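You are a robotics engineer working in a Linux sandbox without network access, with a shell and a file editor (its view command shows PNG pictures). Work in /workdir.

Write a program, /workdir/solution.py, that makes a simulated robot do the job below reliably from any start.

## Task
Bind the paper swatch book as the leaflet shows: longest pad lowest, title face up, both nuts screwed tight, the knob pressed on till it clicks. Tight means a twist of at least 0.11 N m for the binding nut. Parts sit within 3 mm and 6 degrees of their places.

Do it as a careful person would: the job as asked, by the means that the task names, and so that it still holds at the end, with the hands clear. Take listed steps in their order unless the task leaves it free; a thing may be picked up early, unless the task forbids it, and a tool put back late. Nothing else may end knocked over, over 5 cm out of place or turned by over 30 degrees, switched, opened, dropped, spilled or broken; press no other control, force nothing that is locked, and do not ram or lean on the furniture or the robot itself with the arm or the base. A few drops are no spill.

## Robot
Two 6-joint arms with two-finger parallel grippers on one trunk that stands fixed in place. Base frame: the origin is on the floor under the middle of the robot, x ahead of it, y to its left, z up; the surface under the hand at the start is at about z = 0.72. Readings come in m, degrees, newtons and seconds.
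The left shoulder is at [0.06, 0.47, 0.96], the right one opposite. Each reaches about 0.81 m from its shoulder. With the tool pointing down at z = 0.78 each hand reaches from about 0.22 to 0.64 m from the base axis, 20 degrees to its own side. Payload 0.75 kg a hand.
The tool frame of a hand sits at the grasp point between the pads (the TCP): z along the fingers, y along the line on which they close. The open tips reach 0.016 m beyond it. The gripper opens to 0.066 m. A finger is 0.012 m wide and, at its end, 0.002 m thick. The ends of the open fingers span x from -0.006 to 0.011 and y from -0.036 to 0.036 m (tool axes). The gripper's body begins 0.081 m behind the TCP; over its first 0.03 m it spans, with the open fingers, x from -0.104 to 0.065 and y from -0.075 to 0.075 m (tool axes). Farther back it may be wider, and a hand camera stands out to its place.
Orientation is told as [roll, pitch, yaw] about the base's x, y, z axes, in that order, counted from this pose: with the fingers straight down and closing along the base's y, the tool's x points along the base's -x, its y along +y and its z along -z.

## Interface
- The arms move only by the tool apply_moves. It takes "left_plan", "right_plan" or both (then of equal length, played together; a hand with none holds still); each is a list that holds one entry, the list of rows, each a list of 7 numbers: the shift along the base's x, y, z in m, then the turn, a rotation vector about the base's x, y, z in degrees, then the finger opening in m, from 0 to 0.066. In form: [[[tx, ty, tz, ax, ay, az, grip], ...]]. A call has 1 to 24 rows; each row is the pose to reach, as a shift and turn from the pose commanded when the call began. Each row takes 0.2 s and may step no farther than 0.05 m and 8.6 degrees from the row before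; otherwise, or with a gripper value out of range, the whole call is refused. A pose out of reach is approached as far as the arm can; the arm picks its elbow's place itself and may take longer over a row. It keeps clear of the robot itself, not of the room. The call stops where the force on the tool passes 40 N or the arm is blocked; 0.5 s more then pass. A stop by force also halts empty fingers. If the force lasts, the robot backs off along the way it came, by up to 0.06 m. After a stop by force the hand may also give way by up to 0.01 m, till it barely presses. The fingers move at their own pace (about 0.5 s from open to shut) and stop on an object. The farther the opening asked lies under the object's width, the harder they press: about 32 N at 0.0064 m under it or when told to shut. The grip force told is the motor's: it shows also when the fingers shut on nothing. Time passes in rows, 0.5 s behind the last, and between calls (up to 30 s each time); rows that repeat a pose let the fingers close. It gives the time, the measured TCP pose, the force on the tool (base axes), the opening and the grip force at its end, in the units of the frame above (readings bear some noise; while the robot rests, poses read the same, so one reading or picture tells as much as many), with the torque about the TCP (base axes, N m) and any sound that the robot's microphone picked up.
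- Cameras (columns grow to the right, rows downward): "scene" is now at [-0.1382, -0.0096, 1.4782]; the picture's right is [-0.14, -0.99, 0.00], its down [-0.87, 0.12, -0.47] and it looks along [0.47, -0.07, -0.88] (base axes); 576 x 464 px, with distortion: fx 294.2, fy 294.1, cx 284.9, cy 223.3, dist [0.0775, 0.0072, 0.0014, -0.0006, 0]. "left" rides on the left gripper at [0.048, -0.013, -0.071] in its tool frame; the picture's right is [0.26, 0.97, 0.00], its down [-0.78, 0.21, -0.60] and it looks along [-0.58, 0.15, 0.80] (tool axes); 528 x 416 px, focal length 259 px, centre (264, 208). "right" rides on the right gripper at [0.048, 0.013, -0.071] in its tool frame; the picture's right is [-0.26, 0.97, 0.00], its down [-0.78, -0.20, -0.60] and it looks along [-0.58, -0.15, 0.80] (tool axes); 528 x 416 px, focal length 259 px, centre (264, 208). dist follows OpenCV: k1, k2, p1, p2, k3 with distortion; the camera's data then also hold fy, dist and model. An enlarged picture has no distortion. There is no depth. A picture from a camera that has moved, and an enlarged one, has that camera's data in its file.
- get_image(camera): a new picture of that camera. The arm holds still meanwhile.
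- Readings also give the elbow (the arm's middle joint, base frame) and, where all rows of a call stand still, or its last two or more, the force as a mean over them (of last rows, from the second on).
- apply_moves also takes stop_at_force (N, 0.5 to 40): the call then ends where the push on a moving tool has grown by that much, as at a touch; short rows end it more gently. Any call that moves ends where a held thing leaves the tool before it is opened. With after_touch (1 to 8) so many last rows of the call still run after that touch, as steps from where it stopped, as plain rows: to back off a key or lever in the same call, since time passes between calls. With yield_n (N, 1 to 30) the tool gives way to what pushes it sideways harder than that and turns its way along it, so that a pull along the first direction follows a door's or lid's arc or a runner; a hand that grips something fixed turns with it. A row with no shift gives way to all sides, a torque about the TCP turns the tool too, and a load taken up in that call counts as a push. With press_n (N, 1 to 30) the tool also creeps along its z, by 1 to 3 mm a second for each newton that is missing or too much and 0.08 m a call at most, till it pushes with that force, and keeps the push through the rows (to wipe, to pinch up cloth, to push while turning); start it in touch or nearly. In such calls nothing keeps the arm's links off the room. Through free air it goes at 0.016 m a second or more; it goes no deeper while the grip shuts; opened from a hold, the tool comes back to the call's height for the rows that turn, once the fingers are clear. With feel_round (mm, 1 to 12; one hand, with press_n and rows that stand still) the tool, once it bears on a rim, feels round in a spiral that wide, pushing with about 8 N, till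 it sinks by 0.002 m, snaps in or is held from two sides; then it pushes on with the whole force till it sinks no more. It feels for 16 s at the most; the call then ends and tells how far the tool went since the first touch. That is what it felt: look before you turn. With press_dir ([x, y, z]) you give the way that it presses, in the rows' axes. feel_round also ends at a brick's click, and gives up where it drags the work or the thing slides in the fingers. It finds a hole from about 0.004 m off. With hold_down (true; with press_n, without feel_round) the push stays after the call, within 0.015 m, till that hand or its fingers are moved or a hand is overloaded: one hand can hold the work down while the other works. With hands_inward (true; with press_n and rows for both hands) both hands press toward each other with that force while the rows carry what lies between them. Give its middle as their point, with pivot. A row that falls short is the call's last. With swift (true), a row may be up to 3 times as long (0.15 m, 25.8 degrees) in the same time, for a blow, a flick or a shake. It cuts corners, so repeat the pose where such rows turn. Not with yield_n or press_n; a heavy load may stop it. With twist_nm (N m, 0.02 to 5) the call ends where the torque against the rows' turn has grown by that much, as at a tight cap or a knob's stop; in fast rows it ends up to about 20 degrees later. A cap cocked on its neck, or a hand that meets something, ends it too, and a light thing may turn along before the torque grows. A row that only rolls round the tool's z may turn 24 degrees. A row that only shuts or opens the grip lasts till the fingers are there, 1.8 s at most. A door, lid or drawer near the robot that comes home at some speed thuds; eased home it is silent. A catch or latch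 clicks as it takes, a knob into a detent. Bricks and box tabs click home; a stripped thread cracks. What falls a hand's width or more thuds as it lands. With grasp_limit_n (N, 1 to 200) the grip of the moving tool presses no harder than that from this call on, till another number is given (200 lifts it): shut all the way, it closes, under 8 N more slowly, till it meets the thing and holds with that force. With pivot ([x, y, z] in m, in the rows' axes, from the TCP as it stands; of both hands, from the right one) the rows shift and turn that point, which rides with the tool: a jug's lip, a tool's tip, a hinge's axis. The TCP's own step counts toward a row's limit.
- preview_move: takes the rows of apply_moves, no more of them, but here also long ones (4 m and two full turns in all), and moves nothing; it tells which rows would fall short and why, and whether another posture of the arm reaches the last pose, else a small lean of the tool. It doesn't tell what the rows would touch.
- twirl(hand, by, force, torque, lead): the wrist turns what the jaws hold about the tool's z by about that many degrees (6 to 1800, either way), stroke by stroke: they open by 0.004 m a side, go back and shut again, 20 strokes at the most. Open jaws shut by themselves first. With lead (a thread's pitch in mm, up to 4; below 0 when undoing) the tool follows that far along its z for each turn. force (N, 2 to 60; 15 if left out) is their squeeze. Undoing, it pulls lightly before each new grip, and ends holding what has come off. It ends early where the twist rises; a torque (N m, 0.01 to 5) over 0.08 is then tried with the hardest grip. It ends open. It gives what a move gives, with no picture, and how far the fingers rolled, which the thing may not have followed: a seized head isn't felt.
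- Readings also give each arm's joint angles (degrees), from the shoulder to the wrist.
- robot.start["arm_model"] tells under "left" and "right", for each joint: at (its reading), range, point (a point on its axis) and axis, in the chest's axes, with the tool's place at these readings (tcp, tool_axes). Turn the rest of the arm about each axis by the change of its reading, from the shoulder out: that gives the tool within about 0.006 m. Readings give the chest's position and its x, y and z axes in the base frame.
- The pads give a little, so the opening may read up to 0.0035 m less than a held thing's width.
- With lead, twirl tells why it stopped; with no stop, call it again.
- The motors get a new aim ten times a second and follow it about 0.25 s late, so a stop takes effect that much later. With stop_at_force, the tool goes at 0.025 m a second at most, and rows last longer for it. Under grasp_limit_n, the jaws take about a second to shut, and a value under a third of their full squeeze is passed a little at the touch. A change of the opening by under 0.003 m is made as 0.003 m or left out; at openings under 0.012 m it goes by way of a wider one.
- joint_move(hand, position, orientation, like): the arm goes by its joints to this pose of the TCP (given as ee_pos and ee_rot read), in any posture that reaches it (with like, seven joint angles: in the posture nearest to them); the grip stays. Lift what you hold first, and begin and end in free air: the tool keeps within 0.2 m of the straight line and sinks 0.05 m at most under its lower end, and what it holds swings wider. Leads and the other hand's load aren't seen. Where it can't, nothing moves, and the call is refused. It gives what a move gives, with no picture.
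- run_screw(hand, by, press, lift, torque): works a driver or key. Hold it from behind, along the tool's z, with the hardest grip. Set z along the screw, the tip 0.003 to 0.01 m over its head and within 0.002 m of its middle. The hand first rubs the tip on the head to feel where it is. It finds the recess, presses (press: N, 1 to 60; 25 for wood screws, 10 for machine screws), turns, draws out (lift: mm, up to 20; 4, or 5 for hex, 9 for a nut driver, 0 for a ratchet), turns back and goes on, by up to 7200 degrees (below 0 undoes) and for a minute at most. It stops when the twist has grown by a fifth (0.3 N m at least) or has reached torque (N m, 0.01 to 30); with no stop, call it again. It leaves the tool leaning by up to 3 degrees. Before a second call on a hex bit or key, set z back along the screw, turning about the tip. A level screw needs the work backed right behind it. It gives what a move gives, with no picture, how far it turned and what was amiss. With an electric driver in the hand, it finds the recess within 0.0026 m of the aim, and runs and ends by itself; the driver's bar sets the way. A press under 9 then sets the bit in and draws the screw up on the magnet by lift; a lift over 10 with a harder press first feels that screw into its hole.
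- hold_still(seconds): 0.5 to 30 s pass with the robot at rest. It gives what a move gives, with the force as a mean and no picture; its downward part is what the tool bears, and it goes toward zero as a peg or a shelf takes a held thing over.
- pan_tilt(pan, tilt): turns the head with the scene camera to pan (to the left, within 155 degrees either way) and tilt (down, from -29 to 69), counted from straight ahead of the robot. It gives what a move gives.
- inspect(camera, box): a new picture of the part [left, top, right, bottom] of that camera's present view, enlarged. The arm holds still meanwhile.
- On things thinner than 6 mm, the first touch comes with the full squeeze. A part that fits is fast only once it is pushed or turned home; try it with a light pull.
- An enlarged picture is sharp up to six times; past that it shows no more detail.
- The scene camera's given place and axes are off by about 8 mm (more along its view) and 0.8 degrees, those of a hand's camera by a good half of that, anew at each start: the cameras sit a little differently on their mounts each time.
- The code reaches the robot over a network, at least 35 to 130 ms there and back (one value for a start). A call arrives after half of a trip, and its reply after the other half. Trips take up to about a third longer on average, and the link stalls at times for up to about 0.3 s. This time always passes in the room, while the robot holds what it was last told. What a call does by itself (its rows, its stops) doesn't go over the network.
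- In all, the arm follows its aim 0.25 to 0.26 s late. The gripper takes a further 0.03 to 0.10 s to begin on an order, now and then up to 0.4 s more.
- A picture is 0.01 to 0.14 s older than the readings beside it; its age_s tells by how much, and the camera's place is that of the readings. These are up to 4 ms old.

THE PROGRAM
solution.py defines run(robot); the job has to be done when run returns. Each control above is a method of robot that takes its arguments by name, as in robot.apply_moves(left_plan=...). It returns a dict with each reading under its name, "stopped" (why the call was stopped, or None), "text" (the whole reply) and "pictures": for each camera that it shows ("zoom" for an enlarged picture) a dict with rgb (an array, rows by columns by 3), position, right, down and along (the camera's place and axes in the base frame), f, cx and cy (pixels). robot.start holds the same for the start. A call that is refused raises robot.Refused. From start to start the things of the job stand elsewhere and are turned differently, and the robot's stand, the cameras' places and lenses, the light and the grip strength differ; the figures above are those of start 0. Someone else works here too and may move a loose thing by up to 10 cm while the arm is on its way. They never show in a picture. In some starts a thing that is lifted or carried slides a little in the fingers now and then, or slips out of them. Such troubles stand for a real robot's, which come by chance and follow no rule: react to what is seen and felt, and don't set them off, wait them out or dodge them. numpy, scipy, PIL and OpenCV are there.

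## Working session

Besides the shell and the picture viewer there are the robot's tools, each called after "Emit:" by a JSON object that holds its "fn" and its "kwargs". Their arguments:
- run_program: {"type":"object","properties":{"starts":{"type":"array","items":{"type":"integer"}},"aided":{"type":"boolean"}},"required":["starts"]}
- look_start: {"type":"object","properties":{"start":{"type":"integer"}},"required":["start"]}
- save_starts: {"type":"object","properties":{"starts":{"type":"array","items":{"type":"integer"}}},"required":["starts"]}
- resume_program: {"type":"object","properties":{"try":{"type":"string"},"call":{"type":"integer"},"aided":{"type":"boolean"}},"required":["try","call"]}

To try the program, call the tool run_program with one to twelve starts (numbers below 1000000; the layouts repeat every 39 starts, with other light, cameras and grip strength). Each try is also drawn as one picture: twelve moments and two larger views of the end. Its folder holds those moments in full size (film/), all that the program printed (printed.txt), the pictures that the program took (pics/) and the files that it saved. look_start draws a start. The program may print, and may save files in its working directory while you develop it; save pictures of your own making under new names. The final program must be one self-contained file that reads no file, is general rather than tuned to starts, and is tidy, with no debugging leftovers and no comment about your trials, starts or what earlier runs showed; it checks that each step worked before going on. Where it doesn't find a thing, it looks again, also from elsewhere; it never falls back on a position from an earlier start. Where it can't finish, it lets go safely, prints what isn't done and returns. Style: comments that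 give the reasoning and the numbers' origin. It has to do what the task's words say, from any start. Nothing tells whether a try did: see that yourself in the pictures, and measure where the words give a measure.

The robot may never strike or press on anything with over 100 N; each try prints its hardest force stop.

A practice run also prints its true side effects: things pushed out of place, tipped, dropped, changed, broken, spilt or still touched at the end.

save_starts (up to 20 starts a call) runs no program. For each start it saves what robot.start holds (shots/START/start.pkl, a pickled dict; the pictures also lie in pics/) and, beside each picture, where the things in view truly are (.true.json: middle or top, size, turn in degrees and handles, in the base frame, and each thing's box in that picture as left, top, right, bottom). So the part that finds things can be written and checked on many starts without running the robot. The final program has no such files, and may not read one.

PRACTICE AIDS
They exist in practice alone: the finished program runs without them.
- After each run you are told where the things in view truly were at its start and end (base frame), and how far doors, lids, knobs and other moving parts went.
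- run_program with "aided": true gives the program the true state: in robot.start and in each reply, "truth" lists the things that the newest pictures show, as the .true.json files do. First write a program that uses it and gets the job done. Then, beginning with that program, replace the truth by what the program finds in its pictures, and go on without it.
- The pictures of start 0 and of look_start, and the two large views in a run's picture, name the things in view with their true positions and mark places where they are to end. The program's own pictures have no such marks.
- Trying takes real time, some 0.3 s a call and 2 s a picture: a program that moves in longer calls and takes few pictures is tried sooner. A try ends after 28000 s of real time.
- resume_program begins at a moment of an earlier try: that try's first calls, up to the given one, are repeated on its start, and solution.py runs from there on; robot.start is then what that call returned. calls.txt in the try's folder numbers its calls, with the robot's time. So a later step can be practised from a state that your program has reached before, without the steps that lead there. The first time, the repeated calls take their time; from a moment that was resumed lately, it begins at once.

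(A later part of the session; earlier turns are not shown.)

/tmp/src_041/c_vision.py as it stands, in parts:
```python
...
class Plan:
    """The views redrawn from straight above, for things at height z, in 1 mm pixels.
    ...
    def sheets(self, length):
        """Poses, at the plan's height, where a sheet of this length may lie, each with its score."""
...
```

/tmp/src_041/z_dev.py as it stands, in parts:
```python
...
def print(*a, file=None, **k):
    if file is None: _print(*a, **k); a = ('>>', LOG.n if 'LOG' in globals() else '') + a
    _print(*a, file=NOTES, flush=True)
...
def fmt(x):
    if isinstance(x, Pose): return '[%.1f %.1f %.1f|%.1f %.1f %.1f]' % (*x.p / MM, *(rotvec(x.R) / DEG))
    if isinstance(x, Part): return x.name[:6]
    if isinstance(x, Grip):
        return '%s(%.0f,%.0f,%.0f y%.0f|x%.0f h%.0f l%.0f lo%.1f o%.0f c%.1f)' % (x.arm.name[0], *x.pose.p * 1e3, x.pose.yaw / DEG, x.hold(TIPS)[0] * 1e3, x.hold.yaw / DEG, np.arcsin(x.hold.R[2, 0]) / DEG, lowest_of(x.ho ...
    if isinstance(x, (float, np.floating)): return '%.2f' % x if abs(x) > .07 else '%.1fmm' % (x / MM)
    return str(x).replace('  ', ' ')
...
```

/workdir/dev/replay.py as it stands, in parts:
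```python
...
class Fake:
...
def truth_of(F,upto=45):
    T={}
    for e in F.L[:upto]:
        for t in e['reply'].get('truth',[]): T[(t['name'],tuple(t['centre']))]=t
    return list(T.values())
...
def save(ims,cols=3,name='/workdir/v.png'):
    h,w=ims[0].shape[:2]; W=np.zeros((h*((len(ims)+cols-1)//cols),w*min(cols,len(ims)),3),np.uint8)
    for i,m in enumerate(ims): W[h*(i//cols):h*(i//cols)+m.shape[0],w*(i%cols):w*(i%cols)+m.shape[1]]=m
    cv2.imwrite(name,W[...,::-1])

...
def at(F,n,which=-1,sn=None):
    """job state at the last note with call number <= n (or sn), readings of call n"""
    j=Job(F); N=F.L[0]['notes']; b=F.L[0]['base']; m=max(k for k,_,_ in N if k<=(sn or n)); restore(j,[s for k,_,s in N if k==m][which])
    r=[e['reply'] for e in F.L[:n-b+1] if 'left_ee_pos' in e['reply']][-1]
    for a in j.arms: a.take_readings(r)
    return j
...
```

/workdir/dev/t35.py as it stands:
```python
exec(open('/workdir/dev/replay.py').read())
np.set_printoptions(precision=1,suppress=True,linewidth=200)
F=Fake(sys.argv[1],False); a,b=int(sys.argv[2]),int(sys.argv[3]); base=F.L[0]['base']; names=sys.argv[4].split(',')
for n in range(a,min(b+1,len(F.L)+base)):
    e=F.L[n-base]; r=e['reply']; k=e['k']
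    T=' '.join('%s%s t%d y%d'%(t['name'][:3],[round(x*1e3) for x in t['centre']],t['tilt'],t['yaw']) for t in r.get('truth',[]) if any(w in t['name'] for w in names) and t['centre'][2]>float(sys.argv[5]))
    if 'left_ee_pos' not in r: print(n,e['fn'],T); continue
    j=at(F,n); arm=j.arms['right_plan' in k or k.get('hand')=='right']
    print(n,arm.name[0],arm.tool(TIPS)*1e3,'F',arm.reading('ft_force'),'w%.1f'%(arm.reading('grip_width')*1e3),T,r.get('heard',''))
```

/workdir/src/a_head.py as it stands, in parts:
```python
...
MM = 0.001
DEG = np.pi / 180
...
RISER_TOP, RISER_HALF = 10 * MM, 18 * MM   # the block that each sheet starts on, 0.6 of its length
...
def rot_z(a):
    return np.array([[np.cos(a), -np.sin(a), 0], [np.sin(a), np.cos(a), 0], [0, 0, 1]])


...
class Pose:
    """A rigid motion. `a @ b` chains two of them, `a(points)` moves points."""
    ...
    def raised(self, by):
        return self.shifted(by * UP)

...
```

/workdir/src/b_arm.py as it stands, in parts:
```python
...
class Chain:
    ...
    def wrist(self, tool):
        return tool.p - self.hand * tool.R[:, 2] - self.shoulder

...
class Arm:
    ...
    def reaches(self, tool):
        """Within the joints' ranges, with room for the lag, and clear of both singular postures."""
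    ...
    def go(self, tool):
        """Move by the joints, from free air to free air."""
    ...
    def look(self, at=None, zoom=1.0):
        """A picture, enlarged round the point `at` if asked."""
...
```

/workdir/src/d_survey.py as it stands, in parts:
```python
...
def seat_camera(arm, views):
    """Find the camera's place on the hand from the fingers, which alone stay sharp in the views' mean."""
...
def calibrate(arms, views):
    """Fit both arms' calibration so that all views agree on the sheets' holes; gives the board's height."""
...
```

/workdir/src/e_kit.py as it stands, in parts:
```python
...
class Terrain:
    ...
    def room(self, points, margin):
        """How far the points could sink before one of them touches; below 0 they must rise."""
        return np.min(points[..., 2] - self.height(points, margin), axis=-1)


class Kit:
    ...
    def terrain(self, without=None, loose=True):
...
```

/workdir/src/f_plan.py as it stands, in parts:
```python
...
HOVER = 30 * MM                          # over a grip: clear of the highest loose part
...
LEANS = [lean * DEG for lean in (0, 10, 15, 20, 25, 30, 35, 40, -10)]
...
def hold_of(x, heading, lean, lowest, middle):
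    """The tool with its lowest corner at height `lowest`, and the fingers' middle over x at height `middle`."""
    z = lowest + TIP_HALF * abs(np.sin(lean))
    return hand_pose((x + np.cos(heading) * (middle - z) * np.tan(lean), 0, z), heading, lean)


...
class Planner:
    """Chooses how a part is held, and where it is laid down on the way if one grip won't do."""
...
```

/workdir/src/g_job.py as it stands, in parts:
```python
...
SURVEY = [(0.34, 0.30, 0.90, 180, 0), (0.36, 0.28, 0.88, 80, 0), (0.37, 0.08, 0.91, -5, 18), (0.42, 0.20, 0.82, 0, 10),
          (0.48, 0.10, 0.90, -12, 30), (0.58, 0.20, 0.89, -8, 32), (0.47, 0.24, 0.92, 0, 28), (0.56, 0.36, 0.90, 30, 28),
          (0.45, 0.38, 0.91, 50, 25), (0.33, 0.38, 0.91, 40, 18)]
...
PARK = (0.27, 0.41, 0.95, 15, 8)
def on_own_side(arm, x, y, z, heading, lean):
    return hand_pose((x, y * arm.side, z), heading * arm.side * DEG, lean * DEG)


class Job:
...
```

```bash
cd /workdir && cat > /tmp/t1.py <<'EOF'
exec(open('/workdir/dev/replay.py').read())
F=Fake('043_start6',pics=False)
N=F.L[0]['notes']
print([(n,a) for n,a,_ in N[-12:]])
j=at(F,N[-1][0])
k=j.kit
for p in k.parts: print(p.name,fmt(p.pose) if p.pose else None,p.fitted)
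print('book',fmt(k.book),'jig',fmt(k.jig))
part=k.nuts[0]
P=Planner(k,j.arms,part)
seat=k.book@k.seat(part)
print(fmt(seat))
for arm in j.arms:
  for lean in LEANS[:8]:
    hold = hold_of(0, 0, -lean, 4 * MM, 9 * MM)
    middle = np.arctan2(*(arm.chain.shoulder - seat.p)[1::-1]) - seat.yaw
    s=''
    for turn in middle + np.linspace(82.5, -82.5, 23) * DEG:
        tool = seat @ Pose(R=rot_z(turn)) @ hold
        s+= 'r' if not arm.reaches(tool) else 'h' if not arm.reaches(tool.raised(HOVER)) else 'w' if np.linalg.norm(arm.chain.wrist(tool))>=.568 else 't' if P.terrain.room(tool(P.clouds[P.openings[1]]), 1.5 * MM) <= 2 * MM else '.'
    print(arm.name,int(lean/DEG),s, P.terrain.room(tool(P.clouds[P.openings[1]]), 1.5 * MM))
EOF
python3 /tmp/t1.py; tail -25 runs/043_start6/notes.txt
```

```text
[(461, 'confirm'), (464, 'confirm'), (466, 'grip'), (468, 'held'), (468, 'book'), (479, 'felt'), (482, 'held'), (482, 'book'), (484, 'hover'), (485, 'touched'), (485, 'entered'), (487, 'down')]
142 mm pad [463.0 -123.7 734.7|-0.0 -0.0 -0.0] True
134 mm pad [463.5 -123.2 738.0|-0.0 -0.0 0.1] True
126 mm pad [463.6 -123.3 742.9|-0.0 -0.0 -0.0] True
118 mm pad [463.2 -123.9 746.0|-0.0 -0.0 -0.0] True
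110 mm pad [463.3 -123.6 750.3|-0.0 -0.0 -0.0] True
102 mm pad [463.7 -122.8 754.8|-0.0 -0.0 0.1] True
94 mm pad [462.9 -123.5 757.8|-0.0 -0.0 0.2] True
86 mm pad [463.7 -123.8 760.5|-0.0 -0.0 0.2] True
78 mm pad [463.6 -123.3 765.8|-0.0 -0.0 0.0] True
front cover [463.7 -123.3 769.4|-0.0 -0.0 0.1] True
spine strip [463.8 -123.5 773.3|-0.0 -0.0 0.0] True
first nut [588.2 13.8 720.0|-0.0 -0.0 -45.0] False
second nut [580.2 -194.0 720.5|-0.0 -0.0 -0.0] False
knob None False
book [467.8 -121.2 726.9|-0.0 -0.0 0.7] jig [464.6 -123.7 729.0|-0.0 -0.0 0.2]
[467.6 -106.2 774.0|-0.0 -0.0 0.7]
left 0 rrrrrrrrrrrrrrrrrrrrrrr 0.0017353623866850354
left 10 rrrrrrrrrrrrrrrrrrrrrrr 0.002620968093511866
left 14 rrrrrrrrrrrrrrrrrrrrrrr 0.003055339517390232
left 20 rrrrrrrrrrrrrrrrrrrrrrr 0.0034796651182953386
left 25 rrrrrrrrrrrrrrrrrrrrrrr 0.003890715522188559
left 29 rrrrrrrrrrrrrrrrrrrrrrr 0.004285362387296265
left 35 rrrrrrrrrwwwwwrrrrrrrrr 0.0017353623883367142
left 40 rrrrrrrrwwwwwwwrrrrrrrr 0.0017353623882930824
right 0 ttttttttttttttttttttttt 0.0017353623869608148
right 10 ttttttttttttttttttttttt 0.0017353623871169122
right 14 ttttttttttttttttttttttt 0.001735362387186301
right 20 ttttttttttttttttttttttt 0.001735362387251027
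right 25 ttttttttttttttttttttttt 0.0017353623873116453
right 29 ttttttttttttttttttttttt 0.0017353623873688218
right 35 ttttttttttttttttttttttt 0.0017353623874227786
right 40 tttttttttttrttttttttttt 0.0017353623874738489
444 held spine  [440.0 -123.3 795.0|-0.2 -1.4 0.2] 0.88 [0.2 0.2 -0.7|-0.5 -1.1 0.2]
444 book spine  [463.8 -123.5 729.2|-0.0 -0.0 0.0] 0.98 1.00
446 hover [1. 1. 3.9] [ 0.1 0.1 -0.1]
447 touched [ 0.4 0. -3.4] [0.2, -1.3, 2.1]
447 entered spine  True [ 0.4 0. -3.4] [0.2, -1.3, 2.1]
448 down spine  [-0.1 0.2 1.6] 1.0mm [1.5, 2.0, 5.8]
451 seated spine  0.92 [0.6 0.2 1.2|-0.5 1.5 1.4]
451 fitted spine 
451 plan first  l(588,11,719 y-45|x2 h0 l35 lo3.5 o29 c0.9) l(464,-109,780 y-60|x2 h0 l35 lo3.5 o29 c1.1)
457 confirm first  [588.4 13.2 719.4|-0.0 -0.0 -45.0] 1.00
461 confirm first  [588.1 13.2 719.7|-0.0 -0.0 -45.0] 0.93
464 confirm first  [588.2 13.8 720.0|-0.0 -0.0 -45.0] 0.86
466 grip first  14.7mm [0.8 -0.8 3.6|-0.2 -0.2 0.0]
468 held first  [454.7 -92.7 795.8|0.1 -0.3 -60.0] 0.90 [1.3 -0.1 0.0|-0.0 -0.0 -0.0]
468 book first  [467.6 -120.8 726.9|-0.0 -0.0 0.7] 0.94 0.99
479 felt first  [1.7 4.9 0.4] [-9.8, 12.6, 4.3]
482 held first  [458.4 -88.8 792.3|-0.2 -0.1 -59.2] 0.88 [0.1 -0.1 0.0|-0.0 -0.0 0.0]
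482 book first  [467.8 -121.2 726.9|-0.0 -0.0 0.7] 0.92 1.00
484 hover [1.2 0.7 3.4] [ 0.7 0.2 -0.6]
485 touched [-0.3 0.2 -3.2] [-7.1, 11.3, 2.4]
485 entered first  True [-0.3 0.2 -3.2] [-7.1, 11.3, 2.4]
487 down first  [-0.4 0.1 -3.3] [-2.9, 3.3, 2.7]
>> 489 Stopped: no way found to turn the first nut.
>> 492 Not done: the first nut is not fitted, the second nut is not fitted, the knob is not fitted.
>> 492 cpu 46
```

```bash
cd /workdir && cat > /tmp/t2.py <<'EOF'
exec(open('/workdir/dev/replay.py').read())
F=Fake('043_start12',pics=False)
N=F.L[0]['notes']
j=at(F,N[-1][0])
k=j.kit
for p in k.parts: print(p.name,fmt(p.pose) if p.pose else None,p.fitted)
print('book',fmt(k.book),'jig',fmt(k.jig))
for t in truth_of(F): print(t['name'],np.array(t['centre'])*1e3)
EOF
python3 /tmp/t2.py; tail -25 runs/043_start12/notes.txt
```

```text
142 mm pad [465.2 -72.9 733.4|-0.0 -0.0 -0.3] True
134 mm pad [384.9 -382.7 738.8|0.0 0.0 -0.3] False
126 mm pad [384.7 -382.7 738.8|0.0 0.0 -0.3] False
118 mm pad [376.8 236.3 738.8|0.0 0.0 1.0] False
110 mm pad [371.6 59.6 738.8|0.0 0.0 0.8] False
102 mm pad [361.5 -294.0 738.8|0.0 0.0 -0.2] False
94 mm pad [539.4 239.1 738.8|0.0 0.0 0.9] False
86 mm pad [542.5 61.9 738.8|0.0 0.0 0.5] False
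78 mm pad [540.3 -295.0 738.8|0.0 0.0 -0.4] False
front cover [540.8 -207.1 738.8|0.0 0.0 0.5] False
spine strip [523.0 150.2 738.8|0.0 0.0 1.0] False
first nut [497.8 317.6 719.8|0.0 -0.0 -0.0] False
second nut [475.1 109.7 727.5|0.0 -0.0 -0.0] False
knob [581.8 -67.0 717.4|-0.0 0.0 0.0] False
book [465.2 -72.9 727.4|-0.0 -0.0 -0.3] jig [467.4 -73.4 728.8|-0.0 -0.0 -0.3]
swatch pad [341. 147. 741.]
swatch pad [ 337. -209.  741.]
swatch pad [ 333. -385.  741.]
swatch pad [329. 235. 741.]
swatch pad [325.  59. 741.]
swatch pad [ 321. -297.  741.]
swatch pad [503. 235. 741.]
swatch pad [507.  59. 741.]
swatch pad [ 511. -297.  741.]
front cover [ 516. -209.  740.]
spine strip [520. 147. 740.]
binding nut [498. 314. 726.]
binding nut [473. 108. 735.]
pull knob [577. -70. 728.]
posted back cover [390. -75. 758.]
swatch kit board [410. -75. 729.]
swatch book leaflet [770. 160. 853.]
embossing roller carrier plate [660. 715. 865.]
forme leaflet [ 921. -335.  853.]
round stamp [ 460. -770.  736.]
52 confirm 142 mm [402.5 149.2 739.2|-0.0 0.0 1.1] 0.97
54 grip 142 mm 51.0mm [-2.3 2.7 0.5|0.4 0.4 0.3]
56 held 142 mm [373.3 -1.7 752.4|-0.5 0.9 89.8] 0.99 [1.3 0.3 0.0|0.3 1.1 0.2]
62 plan 142 mm r(374,-4,735 y90|x-4 h0 l15 lo-2.5 o66 c0.0) r(467,-73,738 y-0|x-4 h0 l15 lo-2.5 o66 c0.0)
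70 confirm 142 mm [371.4 -4.7 732.6|0.0 -0.0 88.0] 0.93
76 confirm 142 mm [371.6 -4.6 732.9|0.0 -0.0 88.0] 0.92
78 confirm 142 mm [371.4 -4.8 733.0|0.0 -0.0 88.0] 0.91
80 grip 142 mm 51.3mm [-2.5 1.5 -0.2|0.2 0.5 -0.0]
84 held 142 mm [442.0 -73.4 792.0|-0.4 0.2 -1.0] 0.99 [0.6 0.2 0.6|-0.2 0.1 -0.8]
84 book 142 mm [465.2 -72.9 727.4|-0.0 -0.0 -0.3] 0.92 1.00
94 hover [0.9 1.9 1.9] [ 0.1 0.9 -2.1]
95 touched [0.7 1.9 0. ] [-7.5, -8.5, 6.4]
96 pushed [0.7 1.6 0. ] [-4.4, -4.0, 7.2]
97 pushed [ 0.7 1.7 -0.1] [0.0, -0.4, 8.4]
98 pushed [ 0.6 1.7 -0.1] [-2.1, -2.6, 3.1]
98 entered 142 mm False [ 0.6 1.7 -0.1] [-2.1, -2.6, 3.1]
100 hover [0.7 1.5 4.7] [-0.1 0.6 0.7]
101 touched [-1.3 -1.1 -4.8] [-5.8, -6.6, 2.2]
101 entered 142 mm True [-1.3 -1.1 -4.8] [-5.8, -6.6, 2.2]
108 down 142 mm [-0.2 0.  3.3] 2.9mm [-6.4, -9.7, 1.4]
111 seated 142 mm 0.99 [0.5 0.5 0.6|-0.1 -0.7 0.5]
111 fitted 142 mm
>> 111 Stopped: no way found to bring the 134 mm pad to its place.
>> 112 Not done: the 134 mm pad is not fitted, the 126 mm pad is not fitted, the 118 mm pad is not fitted, the 110 mm pad is not fitted, the 102 mm pad is not fitted, the 94 mm pad is not fitted, the 86 mm pad is not fitted, the 78 mm pad is not fitted, the front cover is not fitted, the spine strip is not fitted, the first nut is not fitted, the second nut is not fitted, the knob is not fitted.
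>> 112 cpu 30
```

```bash
cd /workdir && cat > /tmp/t3.py <<'EOF'
exec(open('/workdir/dev/replay.py').read())
F=Fake(sys.argv[1])
j=Job(F)
import builtins
views=[]
for arm in j.arms: arm.go(on_own_side(arm,*PARK))
for arm in j.arms:
    for pose in SURVEY:
        arm.go(on_own_side(arm,*pose)); views.append(arm.look())
    arm.go(on_own_side(arm,*PARK)); seat_camera(arm, views[-len(SURVEY):])
board=calibrate(j.arms,views)
plan=Plan(views, board + RISER_TOP + j.kit.sheets[0].height)
for s in j.kit.sheets:
    print(s.name,[('%.2f'%sc,fmt(p)) for sc,p in plan.sheets(s.length)[:3]])
im=np.uint8(np.clip(np.abs(plan.field)*255,0,255))[::-1,::-1]
cv2.imwrite('/workdir/v.png',im)
EOF
python3 /tmp/t3.py 043_start12
```

```text
142 mm pad [('0.83', '[400.8 148.5 738.6|0.0 0.0 1.3]'), ('0.64', '[526.0 -191.4 738.6|0.0 0.0 90.1]'), ('0.58', '[393.0 -205.4 738.6|0.0 0.0 -0.2]')]
134 mm pad [('0.87', '[384.6 -382.1 738.6|0.0 0.0 -0.4]'), ('0.85', '[393.0 -205.4 738.6|0.0 0.0 -0.2]'), ('0.45', '[400.8 148.5 738.6|0.0 0.0 1.3]')]
126 mm pad [('0.92', '[384.6 -382.1 738.6|0.0 0.0 0.6]'), ('0.50', '[375.4 236.2 738.6|0.0 0.0 1.3]'), ('0.46', '[369.9 60.2 738.6|0.0 0.0 1.4]')]
118 mm pad [('0.75', '[375.4 236.2 738.6|0.0 0.0 1.3]'), ('0.53', '[521.0 150.2 738.6|0.0 0.0 0.9]'), ('0.50', '[369.9 60.2 738.6|0.0 0.0 1.4]')]
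110 mm pad [('0.94', '[369.9 60.2 738.6|0.0 0.0 1.4]'), ('0.66', '[360.8 -293.4 738.6|0.0 0.0 -0.2]'), ('0.47', '[384.6 -382.1 738.6|0.0 0.0 -0.4]')]
102 mm pad [('0.92', '[360.8 -293.4 738.6|0.0 0.0 -0.2]'), ('0.51', '[393.0 -205.4 738.6|0.0 0.0 179.8]'), ('0.48', '[537.9 238.6 738.6|0.0 0.0 1.0]')]
94 mm pad [('0.77', '[537.9 238.6 738.6|0.0 0.0 1.0]'), ('0.57', '[540.4 62.3 738.6|0.0 0.0 1.6]'), ('0.47', '[360.8 -293.4 738.6|0.0 0.0 -0.2]')]
86 mm pad [('0.92', '[540.4 62.3 738.6|0.0 0.0 0.6]'), ('0.63', '[539.4 -293.8 738.6|0.0 0.0 0.2]'), ('0.54', '[526.0 -191.4 738.6|0.0 0.0 89.1]')]
78 mm pad [('0.94', '[539.4 -293.8 738.6|0.0 0.0 0.2]'), ('0.49', '[540.2 -205.4 738.6|0.0 0.0 0.7]'), ('0.48', '[384.6 -382.1 738.6|0.0 0.0 -0.4]')]
front cover [('0.84', '[540.2 -205.4 738.6|0.0 0.0 0.7]'), ('0.48', '[539.4 -293.8 738.6|0.0 0.0 0.2]'), ('0.48', '[499.4 -204.1 738.6|-0.0 -0.0 -179.7]')]
spine strip [('0.94', '[521.0 150.2 738.6|0.0 0.0 -0.1]'), ('0.67', '[369.9 60.2 738.6|-0.0 -0.0 -179.6]'), ('0.66', '[384.6 -382.1 738.6|0.0 0.0 178.6]')]
```

View /workdir/v.png

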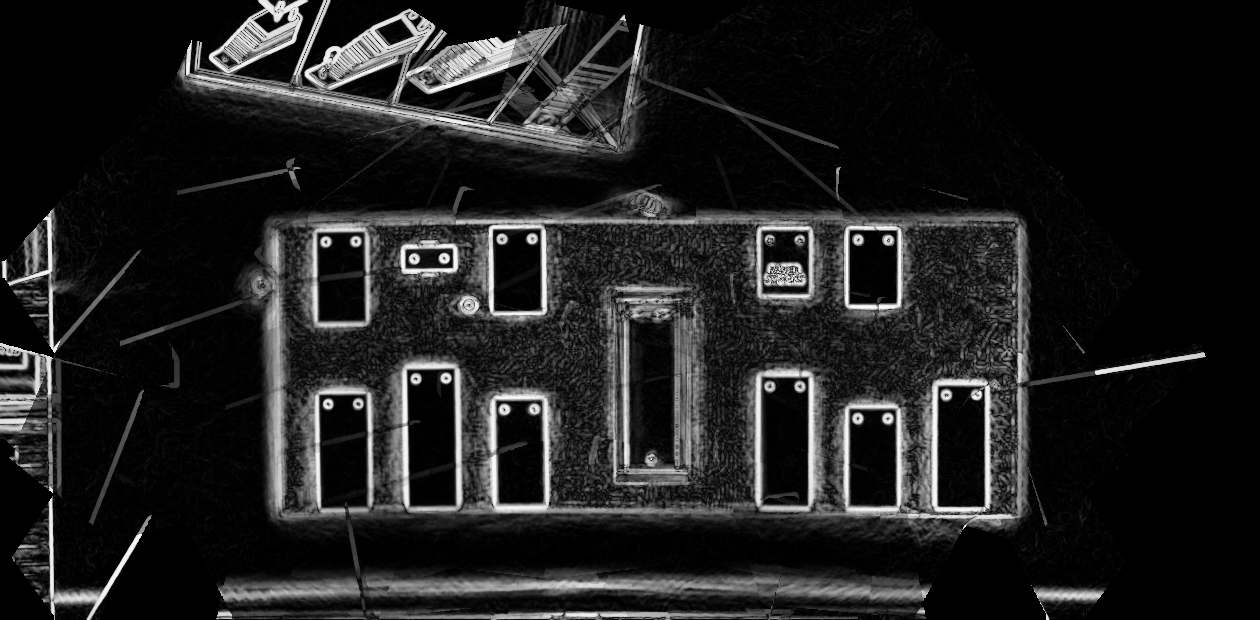

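```bash
cd /workdir && tail -22 runs/043_start7/notes.txt | cut -c1-200; python3 dev/t35.py 043_start7 484 506 strip 0 | cut -c1-200; ls runs/043_start7 runs/043_start7/film
```

```text
468 confirm spine  [522.3 152.6 739.1|0.0 0.0 -179.0] 0.97
471 confirm spine  [522.5 152.7 739.0|0.0 0.0 -179.1] 0.92
473 grip spine  51.2mm [2.1 -0.1 -0.3|-0.2 -0.2 0.0]
476 held spine  [404.5 38.5 749.6|-1.5 3.4 45.4] 0.88 [-2.0 0.2 -1.6|-0.1 3.7 0.1]
482 plan spine  r(405,39,730 y46|x-0 h0 l20 lo0.0 o66 c0.0) r(468,-71,777 y0|x-0 h0 l20 lo0.0 o66 c0.0)
488 confirm spine  [403.5 37.2 731.3|0.0 -0.0 45.3] 0.96
490 confirm spine  [403.4 36.9 731.0|0.0 -0.0 45.2] 0.96
493 confirm spine  [403.5 36.6 730.7|0.0 -0.0 45.2] 0.89
495 grip spine  51.2mm [-2.9 -1.7 0.3|0.1 0.5 -0.0]
497 held spine  [443.8 -69.2 796.2|0.4 -1.2 0.4] 0.77 [-0.0 0.2 -0.1|0.1 -1.2 -0.2]
497 book spine  [468.2 -70.0 729.9|-0.0 -0.0 0.6] 1.00 1.00
>> 498 498 STOPPED in row 5 (right hand): the held thing left the tool; the comma
507 hover [1.6 0.6 3.9] [ 0.8 -0.3 -0.1]
508 touched [1.4 0.3 2. ] [-5.9, -5.8, 9.6]
509 pushed [1.5 0.4 1.9] [2.6, 4.1, 8.3]
510 pushed [1.7 0.4 1.9] [3.4, 3.8, 10.7]
511 pushed [1.7 0.3 2. ] [2.4, 4.2, 5.6]
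511 entered spine  False [1.7 0.3 2. ] [2.4, 4.2, 5.6]
>> 511 the spine strip is no longer between the fingers; trying again
>> 625 Stopped: the spine strip was not found.
>> 626 Not done: the spine strip is not fitted, the first nut is not fitted, the second nut is not fitted, the knob is not fitted.
>> 626 cpu 84
484 l [272.6 409.7 956.5] F [1.1, 0.3, 2.1] w66.0 spi[400, 34, 730] t0 y135 
485 r [ 269.  -409.7  953.7] F [-4.0, -0.4, -1.4] w66.0 spi[400, 34, 730] t0 y135 
486 r [403.4  38.4 788.5] F [-6.9, -10.4, 1.4] w66.0 spi[400, 34, 730] t0 y135 
487 r [403.2  38.5 760.3] F [-3.7, -4.2, 1.4] w66.0 spi[400, 34, 730] t0 y135 
488 get_image spi[400, 34, 730] t0 y135
489 r [403.9  38.1 744.1] F [0.7, 1.6, 4.1] w66.0 spi[400, 34, 730] t0 y135 
490 get_image spi[400, 34, 730] t0 y135
491 r [404.   37.9 732.3] F [0.1, -0.3, 4.1] w66.0 spi[400, 34, 730] t0 y135 
492 r [404.8  39.1 732.3] F [-0.2, 0.8, 6.7] w66.0 spi[400, 34, 730] t0 y135 
493 get_image spi[400, 34, 730] t0 y135
494 r [404.3  39.8 732.2] F [-3.0, -3.6, 5.8] w51.6 spi[398, 35, 731] t0 y135 
495 r [404.3  39.8 732.2] F [-0.1, 1.0, 7.1] w51.2 spi[398, 35, 731] t0 y135 
496 r [446.7 -69.4 797.7] F [0.2, 0.6, 2.6] w51.2 spi[440, -73, 796] t0 y90 
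497 inspect spi[439, -74, 796] t0 y90
498 r [470.3 -70.7 799.3] F [-2.8, -2.6, 0.7] w0.0 spi[462, -75, 784] t56 y90 
499 r [472.4 -68.5 795. ] F [-6.0, -6.7, 3.1] w0.0 spi[462, -75, 785] t49 y90 
500 r [471.4 -69.8 797.8] F [8.9, 9.4, -3.7] w0.0 spi[462, -75, 784] t56 y90 
501 r [472.7 -68.1 794. ] F [-4.0, -4.4, 3.0] w0.0 spi[461, -75, 785] t39 y90 
502 r [471.3 -71.2 796.5] F [6.2, 6.4, -5.3] w0.0 spi[462, -75, 784] t56 y90 
503 r [472.8 -69.8 792.2] F [-5.7, -7.4, 1.9] w0.0 spi[461, -75, 786] t25 y90 
504 r [471.7 -70.1 797.5] F [2.4, 2.0, -3.8] w0.0 spi[462, -75, 784] t56 y90 
505 r [473.1 -67.8 794.7] F [-1.5, -2.2, 2.3] w0.0 spi[461, -75, 785] t42 y90 
506 r [472.  -70.3 797.6] F [8.3, 10.4, -3.5] w0.0 spi[461, -75, 784] t56 y90 
runs/043_start7:
calls.txt
film
film.png
log.pkl
notes.txt
pics
printed.txt
solution.py

runs/043_start7/film:
00_0s.png
01_37s.png
02_84s.png
03_122s.png
04_175s.png
05_250s.png
06_309s.png
07_428s.png
08_603s.png
09_788s.png
10_875s.png
11_1007s.png
```

```bash
cd /workdir && python3 dev/t35.py 043_start7 507 535 strip 0 | cut -c1-200; cat > /tmp/t4.py <<'EOF'
exec(open('/workdir/dev/replay.py').read())
F=Fake('043_start7')
print(F.L[498]['reply']['text'][:900])
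ims=[list(e['reply']['pictures'].values())[0]['rgb'] for e in F.L[497:540] if e['fn'] in ('get_image','inspect')]
print([i for i,e in enumerate(F.L) if 497<=i<540 and e['fn'] in ('get_image','inspect')])
save([cv2.resize(i,(528,416)) for i in ims[:6]])
for t in F.L[520]['reply']['truth']: print(t)
EOF
python3 /tmp/t4.py | cut -c1-600
```

```text
507 r [472.7 -69.6 793.1] F [-4.1, -5.3, 1.6] w0.0 spi[461, -75, 786] t31 y90 
508 r [472.5 -69.9 791.2] F [-5.9, -5.8, 9.6] w0.0 spi[461, -75, 786] t19 y90 
509 r [472.6 -69.8 791.2] F [2.6, 4.1, 8.3] w0.0 spi[461, -75, 786] t19 y90 
510 r [472.8 -69.8 791.2] F [3.4, 3.8, 10.7] w0.0 spi[461, -75, 786] t19 y90 
511 r [472.8 -69.9 791.3] F [2.4, 4.2, 5.6] w0.0 spi[461, -75, 786] t19 y90 
512 r [470.4 -72.2 786.8] F [-3.6, -4.5, 1.7] w66.0 spi[463, -75, 785] t31 y92 
513 r [470.  -73.7 802.9] F [0.9, 0.9, -4.9] w66.0 spi[463, -75, 785] t31 y92 
514 r [469.9 -73.3 804.5] F [-0.9, 0.3, -4.9] w66.0 spi[463, -75, 785] t31 y92 
515 r [ 272.2 -408.8  956. ] F [3.1, 2.8, 1.5] w66.0 spi[463, -75, 785] t31 y92 
516 l [433.6 -51.4 866. ] F [-4.7, 8.1, -1.8] w66.0 spi[463, -75, 785] t31 y92 
517 l [433.9 -51.7 851.2] F [1.0, -0.3, 2.6] w66.0 spi[463, -75, 785] t31 y92 
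518 get_image spi[463, -75, 785] t31 y92
519 l [464.6  26.  847.9] F [2.6, -3.0, 1.9] w66.0 spi[463, -75, 785] t31 y92 
520 get_image spi[463, -75, 785] t31 y92
521 l [272.3 409.  956.8] F [-1.0, -1.2, 1.2] w66.0 spi[463, -75, 785] t31 y92 
522 r [ 370.4 -304.8  912.1] F [-4.6, -2.7, -0.6] w66.0 spi[463, -75, 785] t31 y92 
523 r [ 476.4 -190.3  856.8] F [-6.7, -4.0, 0.3] w66.0 spi[463, -75, 785] t31 y92 
524 r [ 481.9 -187.3  851.8] F [2.3, 0.7, 3.0] w66.0 spi[463, -75, 785] t31 y92 
525 get_image spi[463, -75, 785] t31 y92
526 r [ 391.4 -285.4  906.2] F [6.8, 4.3, -0.7] w66.0 spi[463, -75, 785] t31 y92 
527 r [ 274.9 -404.9  956.3] F [3.8, 2.5, 1.9] w66.0 spi[463, -75, 785] t31 y92 
528 r [ 271.1 -409.1  955.9] F [1.7, 1.8, 2.0] w66.0 spi[463, -75, 785] t31 y92 
529 l [357.  -47.8 851.5] F [0.6, -1.2, 2.8] w66.0 spi[463, -75, 785] t31 y92 
530 get_image spi[463, -75, 785] t31 y92
531 l [273.4 408.8 957.2] F [0.0, -3.1, 1.0] w66.0 spi[463, -75, 785] t31 y92 
532 r [ 407.1 -281.8  912.2] F [-5.0, -4.6, -1.0] w66.0 spi[463, -75, 785] t31 y92 
533 r [ 525.6 -119.8  858.2] F [-9.2, -6.1, 0.4] w66.0 spi[463, -75, 785] t31 y92 
534 r [ 532.9 -106.7  850.8] F [2.2, 0.0, 2.7] w66.0 spi[463, -75, 785] t31 y92 
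535 get_image spi[463, -75, 785] t31 y92
time_s: 718.7
left_ee_pos: [0.2681, 0.4086, 0.9705]
left_ee_rot: [-0.2, 10.6, -166.4]
left_ft_force: [-1.2, -0.6, 0.1]
left_ft_torque: [-0.06, -0.04, -0.01]
left_grip_width: 0.066
left_finger_force: 0.1
left_joint angles: [22.3, -30.7, 0.0, 136.5, -7.0, 65.9, -141.7]
left_elbow: [-0.0341, 0.5091, 1.2479]
right_ee_pos: [0.4632, -0.0877, 0.8099]
right_ee_rot: [1.3, 14.7, 179.1]
right_ft_force: [-2.8, -2.6, 0.7]
right_ft_torque: [0.03, -0.05, 0.05]
right_grip_width: 0.0
right_finger_force: 25.1
right_joint angles: [47.7, 44.6, 0.0, 70.8, -14.4, 56.5, -124.1]
right_elbow: [0.2301, -0.2828, 1.1319]
right joints allow a turn about the tool's z of: [300.0, -50.0]
chest position: [0.0002, -0.0002, 0.9601]
chest axes: [[1.0, 0.0, 0.0], [0.0, 1.0, 0.0], [0.0, 0.0, 1.0]]
stopped in row 5 (right hand): the held thing left the tool; the commanded pose is now the measured one
[497, 518, 520, 525, 530, 535, 538]
{'name': 'swatch pad', 'centre': [0.406, -0.074, 0.737], 'size': [0.052, 0.142, 0.004], 'yaw': -90.0, 'tilt': 0, 'foot_top_z': [0.735, 0.739]}
{'name': 'swatch pad', 'centre': [0.41, -0.075, 0.741], 'size': [0.052, 0.134, 0.004], 'yaw': -90.0, 'tilt': 0, 'foot_top_z': [0.739, 0.743]}
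{'name': 'swatch pad', 'centre': [0.413, -0.076, 0.745], 'size': [0.052, 0.126, 0.004], 'yaw': -89.0, 'tilt': 0, 'foot_top_z': [0.743, 0.747]}
{'name': 'swatch pad', 'centre': [0.417, -0.075, 0.749], 'size': [0.052, 0.118, 0.004], 'yaw': -89.0, 'tilt': 0, 'foot_top_z': [0.747, 0.751]}
{'name': 'swatch pad', 'centre': [0.422, -0.074, 0.752], 'size': [0.052, 0.11, 0.004], 'yaw': -90.0, 'tilt': 0, 'foot_top_z': [0.75, 0.754]}
{'name': 'swatch pad', 'centre': [0.426, -0.075, 0.756], 'size': [0.052, 0.102, 0.004], 'yaw': -90.0, 'tilt': 0, 'foot_top_z': [0.754, 0.758]}
{'name': 'swatch pad', 'centre': [0.429, -0.073, 0.76], 'size': [0.052, 0.094, 0.004], 'yaw': -92.0, 'tilt': 0, 'foot_top_z': [0.758, 0.762]}
{'name': 'swatch pad', 'centre': [0.434, -0.074, 0.764], 'size': [0.052, 0.086, 0.004], 'yaw': -90.0, 'tilt': 0, 'foot_top_z': [0.762, 0.766]}
{'name': 'swatch pad', 'centre': [0.438, -0.074, 0.768], 'size': [0.052, 0.078, 0.004], 'yaw': -91.0, 'tilt': 0, 'foot_top_z': [0.766, 0.77]}
{'name': 'front cover', 'centre': [0.443, -0.074, 0.772], 'size': [0.052, 0.068, 0.003], 'yaw': -91.0, 'tilt': 0, 'foot_top_z': [0.77, 0.773]}
{'name': 'spine strip', 'centre': [0.463, -0.075, 0.785], 'size': [0.052, 0.024, 0.003], 'yaw': 92.0, 'tilt': 31, 'foot_top_z': [0.776, 0.794]}
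{'name': 'pull knob', 'centre': [0.401, -0.137, 0.737], 'size': [0.018, 0.018, 0.017], 'yaw': -14.0, 'tilt': 0, 'foot_top_z': [0.729, 0.746]}
{'name': 'posted back cover', 'centre': [0.39, -0.074, 0.758], 'size': [0.052, 0.172, 0.057], 'yaw': -90.0, 'tilt': 0, 'foot_top_z': [0.729, 0.786]}
{'name': 'swatch kit board', 'centre': [0.41, -0.075, 0.729], 'size': [0.74, 0.3, 0.019], 'yaw': -90.0, 'tilt': 0, 'foot_top_z': [0.72, 0.739]}
{'name': 'swatch book leaflet', 'centre': [0.757, 0.199, 0.853], 'size': [0.42, 0.193, 0.265], 'yaw': -101.0, 'tilt': 0, 'foot_top_z': [0.72, 0.985]}
```

View /workdir/v.png

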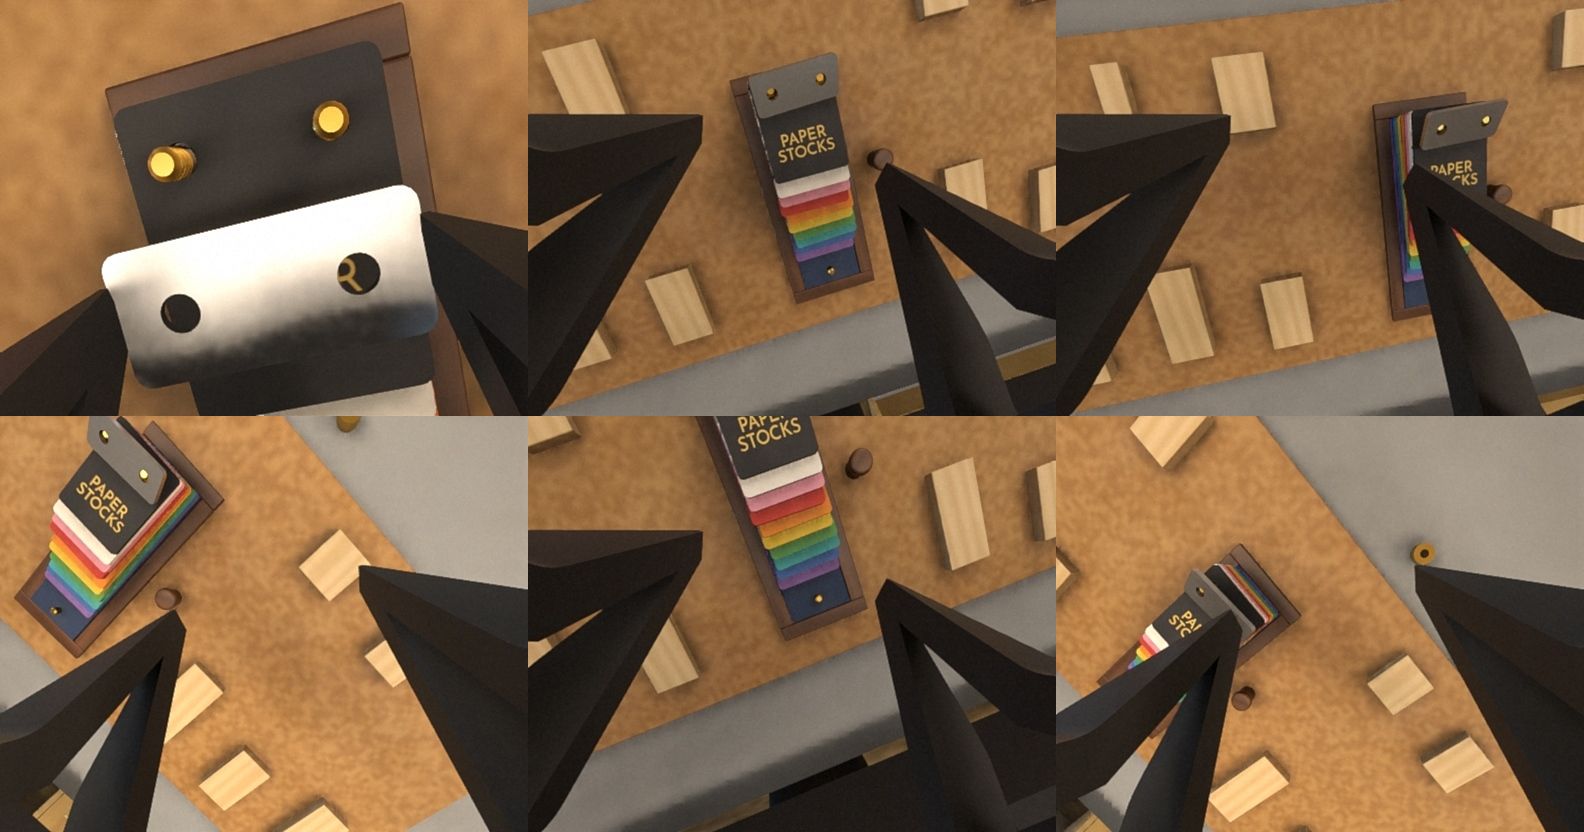

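```bash
cd /workdir && cat > /tmp/t5.py <<'EOF'
import re,glob,numpy as np
for d in sorted(glob.glob('/workdir/runs/04[0-3]*')):
    L=open(d+'/notes.txt').read().split('\n'); print(d[-12:], 'plans',sum(' plan ' in l for l in L),'shallow',sum(' plan ' in l and 'lo0.0' in l.split(') ')[0] for l in L))
    lastplan=''
    for l in L:
        if ' plan ' in l: lastplan=l
        if ' held ' in l:
            v=np.array(re.findall(r'-?\d+\.\d',l.split('[')[-1]),float)
            sh=float(l.split(']')[1].split()[0].replace('mm',''))
            if np.abs(v[:3]).max()>2.6 or np.abs(v[3:]).max()>4 or sh<.6: print('   ',l, re.findall(r'\|(x.*?) o',lastplan)[:1])
        if l.startswith('>>') and 'cpu' not in l and 'screwed' not in l and 'HEARD' not in l: print('   ',l[:150], re.findall(r'\|(x.*?) o',lastplan)[:1])
EOF
python3 /tmp/t5.py
```

```text
/040_start10 plans 0 shallow 0
    >> 579 long f21 T0.26 0.21 -116.0 -90.0 -116.0 []
    >> 584 long f21 T0.26 0.20 -116.0 -90.0 -116.0 []
    >> 589 short f21 T0.24 0.15 -116.0 -90.0 -116.0 []
    >> 594 short f21 T0.23 0.17 -117.0 -90.0 -117.0 []
    >> 599 short f21 T0.24 0.20 -117.0 -90.0 -117.0 []
    >> 604 short f21 T0.26 0.22 -117.0 -90.0 -117.0 []
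    >> 609 slow f21 T0.18 0.17 -117.0 -90.0 -117.0 []
    >> 614 slow f21 T0.16 0.19 -117.0 -90.0 -117.0 []
    >> 619 slow f21 T0.17 0.13 -118.0 -90.0 -118.0 []
    >> 625 long f21 T0.19 0.14 -118.0 -90.0 -118.0 []
    >> 630 long f21 T0.22 0.16 -119.0 -90.0 -119.0 []
    >> 636 long f21 T0.20 0.16 -119.0 -90.0 -119.0 []
    >> 641 roll6 f21 T0.23 0.10 -119.0 -90.0 -119.0 []
    >> 646 roll-6 f21 T0.28 0.21 -120.0 -90.0 -119.0 []
    >> 651 roll12 f20 T0.22 0.14 -120.0 -90.0 -120.0 []
    >> 664 top 15 [-0.2, -0.3, 17.0] [1.9, -1.0, 19.6] 0.2 -120.0 -90.0 [ 0.9 -2.9  0.9] []
    >> 674 top 25 [-4.6, -3.7, 26.3] [-1.5, -2.0, 26.8] 0.2 -120.0 -90.0 [-1.  -2.   0.8] []
    >> 680 top 32 [-1.5, -1.2, 33.8] [0.0, -2.8, 36.3] 0.28 -120.0 -90.0 [ 1.4 -3.3  0.8] []
/041_start20 plans 23 shallow 0
    >> 412 the fingers closed to 0.0 mm on the spine strip; trying again ['x1 h0 l35 lo-2.5']
    >> 743 the place for the second nut is not seen; trying again ['x2 h0 l35 lo3.5']
    >> 763 the place for the second nut is not seen; trying again ['x2 h0 l35 lo3.5']
    >> 784 the place for the second nut is not seen; trying again ['x2 h0 l35 lo3.5']
    786 held second [501.9 40.1 755.0|0.1 -0.6 -90.1] 0.59 [0.2 -0.1 0.0|0.0 0.0 0.0] ['x2 h0 l35 lo3.5']
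    >> 803 the place for the second nut is not seen; trying again ['x2 h0 l35 lo3.5']
    805 held second [502.3 41.0 752.0|0.2 -0.1 -89.9] 0.57 [0.3 -0.1 0.0|0.0 0.0 0.0] ['x2 h0 l35 lo3.5']
    >> 822 the place for the second nut is not seen; trying again ['x2 h0 l35 lo3.5']
    824 held second [499.7 41.3 751.8|0.0 0.2 -90.1] 0.57 [0.3 -0.1 0.0|0.0 0.0 -0.0] ['x2 h0 l35 lo3.5']
    >> 839 the place for the second nut is not seen; trying again ['x2 h0 l35 lo3.5']
    >> 859 the place for the second nut is not seen; trying again ['x2 h0 l35 lo3.5']
    861 held second [500.2 42.4 749.4|-0.1 0.3 -89.8] 0.59 [0.2 0.0 0.0|-0.0 0.0 0.0] ['x2 h0 l35 lo3.5']
    >> 872 the second nut is not where it was seen; trying again ['x2 h0 l35 lo3.5']
    >> 961 the place for the second nut is not seen; trying again ['x2 h0 l35 lo3.5']
    >> 974 the second nut is not where it was seen; trying again ['x2 h0 l35 lo3.5']
    >> 975 Stopped: the second nut could not be fitted. ['x2 h0 l35 lo3.5']
    >> 977 Not done: the second nut is not fitted, the knob is not fitted. ['x2 h0 l35 lo3.5']
/041_start31 plans 18 shallow 3Traceback (most recent call last):
  File "/tmp/t5.py", line 9, in <module>
    sh=float(l.split(']')[1].split()[0].replace('mm',''))
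             ~~~~~~~~~~~~^^^
IndexError: list index out of range
```

```bash
cd /workdir && sed -i "s/if ' held ' in l:/if ' held ' in l and not l.startswith('>>'):/; s/04\[0-3\]/04[1-3]/" /tmp/t5.py && python3 /tmp/t5.py | grep -v "second" | cut -c1-170
```

```text
/041_start20 plans 23 shallow 0
    >> 412 the fingers closed to 0.0 mm on the spine strip; trying again ['x1 h0 l35 lo-2.5']
/041_start31 plans 18 shallow 3
    >> 217 217 STOPPED in row 9 (right hand): the held thing left the tool; the comma ['x-4 h0 l20 lo-2.5']
    >> 217 the 118 mm pad is no longer between the fingers; trying again ['x-4 h0 l20 lo-2.5']
    >> 553 the first nut is not where it was seen; trying again ['x1 h0 l40 lo6.5']
    >> 570 no way found to bring the first nut to its place; trying again ['x1 h0 l40 lo6.5']
    >> 571 no way found to bring the first nut to its place; trying again ['x1 h0 l40 lo6.5']
    >> 572 no way found to bring the first nut to its place; trying again ['x1 h0 l40 lo6.5']
    >> 573 no way found to bring the first nut to its place; trying again ['x1 h0 l40 lo6.5']
    >> 574 no way found to bring the first nut to its place; trying again ['x1 h0 l40 lo6.5']
    >> 575 no way found to bring the first nut to its place; trying again ['x1 h0 l40 lo6.5']
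    >> 576 no way found to bring the first nut to its place; trying again ['x1 h0 l40 lo6.5']
    >> 577 no way found to bring the first nut to its place; trying again ['x1 h0 l40 lo6.5']
    >> 578 no way found to bring the first nut to its place; trying again ['x1 h0 l40 lo6.5']
    >> 579 Stopped: the first nut could not be fitted. ['x1 h0 l40 lo6.5']
/041_start36 plans 13 shallow 1
    >> 588 the place for the first nut is not seen; trying again ['x-1 h0 l40 lo9.0']
    >> 592 Stopped: something keeps the left hand from coming down. ['x-1 h0 l40 lo9.0']
s/041_start8 plans 19 shallow 0
    >> 1036 Not done: the first nut may not be tight enough. ['x1 h0 l25 lo9.0']
/042_start36 plans 4 shallow 0
/043_start12 plans 2 shallow 0
    >> 111 Stopped: no way found to bring the 134 mm pad to its place. ['x-4 h0 l15 lo-2.5']
    >> 112 Not done: the 134 mm pad is not fitted, the 126 mm pad is not fitted, the 118 mm pad is not fitted, the 110 mm pad is not fitted, the 102 mm pa ['x-4 h0 l15 lo
s/043_start2 plans 22 shallow 0
    58 held 142 mm [368.8 -9.5 751.7|1.9 -1.7 89.4] 0.97 [-0.1 0.4 -2.8|0.1 -2.1 0.3] ['x-60 h180 l25 lo-2.5']
    470 held spine  [339.1 49.6 760.6|-0.3 -4.0 -0.6] 0.85 [0.4 -0.2 0.4|-0.3 -4.1 0.5] ['x1 h0 l15 lo-2.5']
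    874 held knob [335.8 -77.0 755.1|-0.5 -0.5 179.1] 0.44 [0.7 -0.2 -0.1|0.0 -0.0 0.0] ['x2 h0 l20 lo6.5']
    >> 874 the knob is not seen in the fingers; trying again ['x2 h0 l20 lo6.5']
    876 held knob [352.8 -136.2 752.8|0.7 0.4 -128.0] 0.58 [0.7 -1.1 -0.0|0.0 -0.0 0.0] ['x2 h0 l20 lo6.5']
    905 held knob [341.8 -75.4 755.2|-0.7 -0.1 179.1] 0.40 [-4.5 -1.9 -0.0|0.0 -0.0 -0.0] ['x2 h0 l20 lo6.5']
    >> 905 the knob is not seen in the fingers; trying again ['x2 h0 l20 lo6.5']
    942 held knob [335.0 -80.6 750.3|0.3 0.4 179.3] 0.59 [0.2 1.3 0.0|-0.0 0.0 0.0] ['x2 h0 l20 lo6.5']
    953 held knob [331.9 -78.0 751.5|0.1 0.4 179.2] 0.40 [3.0 -0.9 -0.0|0.0 -0.0 0.0] ['x2 h0 l20 lo6.5']
    >> 953 the knob is not seen in the fingers; trying again ['x2 h0 l20 lo6.5']
    >> 1021 The swatch book is bound. ['x2 h0 l20 lo6.5']
s/043_start3 plans 16 shallow 0
    >> 372 the front cover hangs on the posts; trying again ['x-5 h0 l30 lo-1.0']
    419 held spine  [487.3 -24.1 790.4|0.5 -5.4 -0.4] 0.93 [2.0 -0.5 0.4|0.4 -5.5 -0.4] ['x1 h0 l35 lo-2.5']
    498 held first  [501.0 -21.3 791.8|-0.2 -0.1 51.9] 0.56 [-0.1 0.0 0.1|0.0 -0.0 0.0] ['x2 h0 l25 lo3.5']
    910 held knob [343.5 -12.4 749.1|0.3 -0.1 -22.8] 0.48 [0.2 -0.5 -0.1|0.0 -0.0 0.0] ['x2 h0 l20 lo6.5']
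    >> 910 the knob is not seen in the fingers; trying again ['x2 h0 l20 lo6.5']
    >> 982 The swatch book is bound. ['x2 h0 l20 lo6.5']
s/043_start4 plans 20 shallow 2
    881 held knob [331.8 -70.1 755.5|0.1 -0.2 -179.1] 0.50 [2.4 -1.2 -0.0|0.0 -0.0 0.0] ['x2 h0 l20 lo6.5']
    >> 905 Not done: the first nut may not be tight enough. ['x2 h0 l20 lo6.5']
s/043_start6 plans 16 shallow 0
    >> 489 Stopped: no way found to turn the first nut. ['x2 h0 l35 lo3.5']
s/043_start7 plans 16 shallow 3
    59 held 142 mm [424.1 110.2 746.9|-5.3 -0.9 90.8] 0.76 [0.0 0.7 -3.3|-4.0 3.1 0.4] ['x-104 h180 l20 lo-2.5']
    345 held 94 mm  [445.3 -70.5 796.1|-0.3 -4.3 0.2] 0.96 [0.5 0.1 0.3|-0.2 -4.2 -0.0] ['x-4 h0 l15 lo-2.5']
    >> 498 498 STOPPED in row 5 (right hand): the held thing left the tool; the comma ['x-0 h0 l20 lo0.0']
    >> 511 the spine strip is no longer between the fingers; trying again ['x-0 h0 l20 lo0.0']
    >> 625 Stopped: the spine strip was not found. ['x-0 h0 l20 lo0.0']
```

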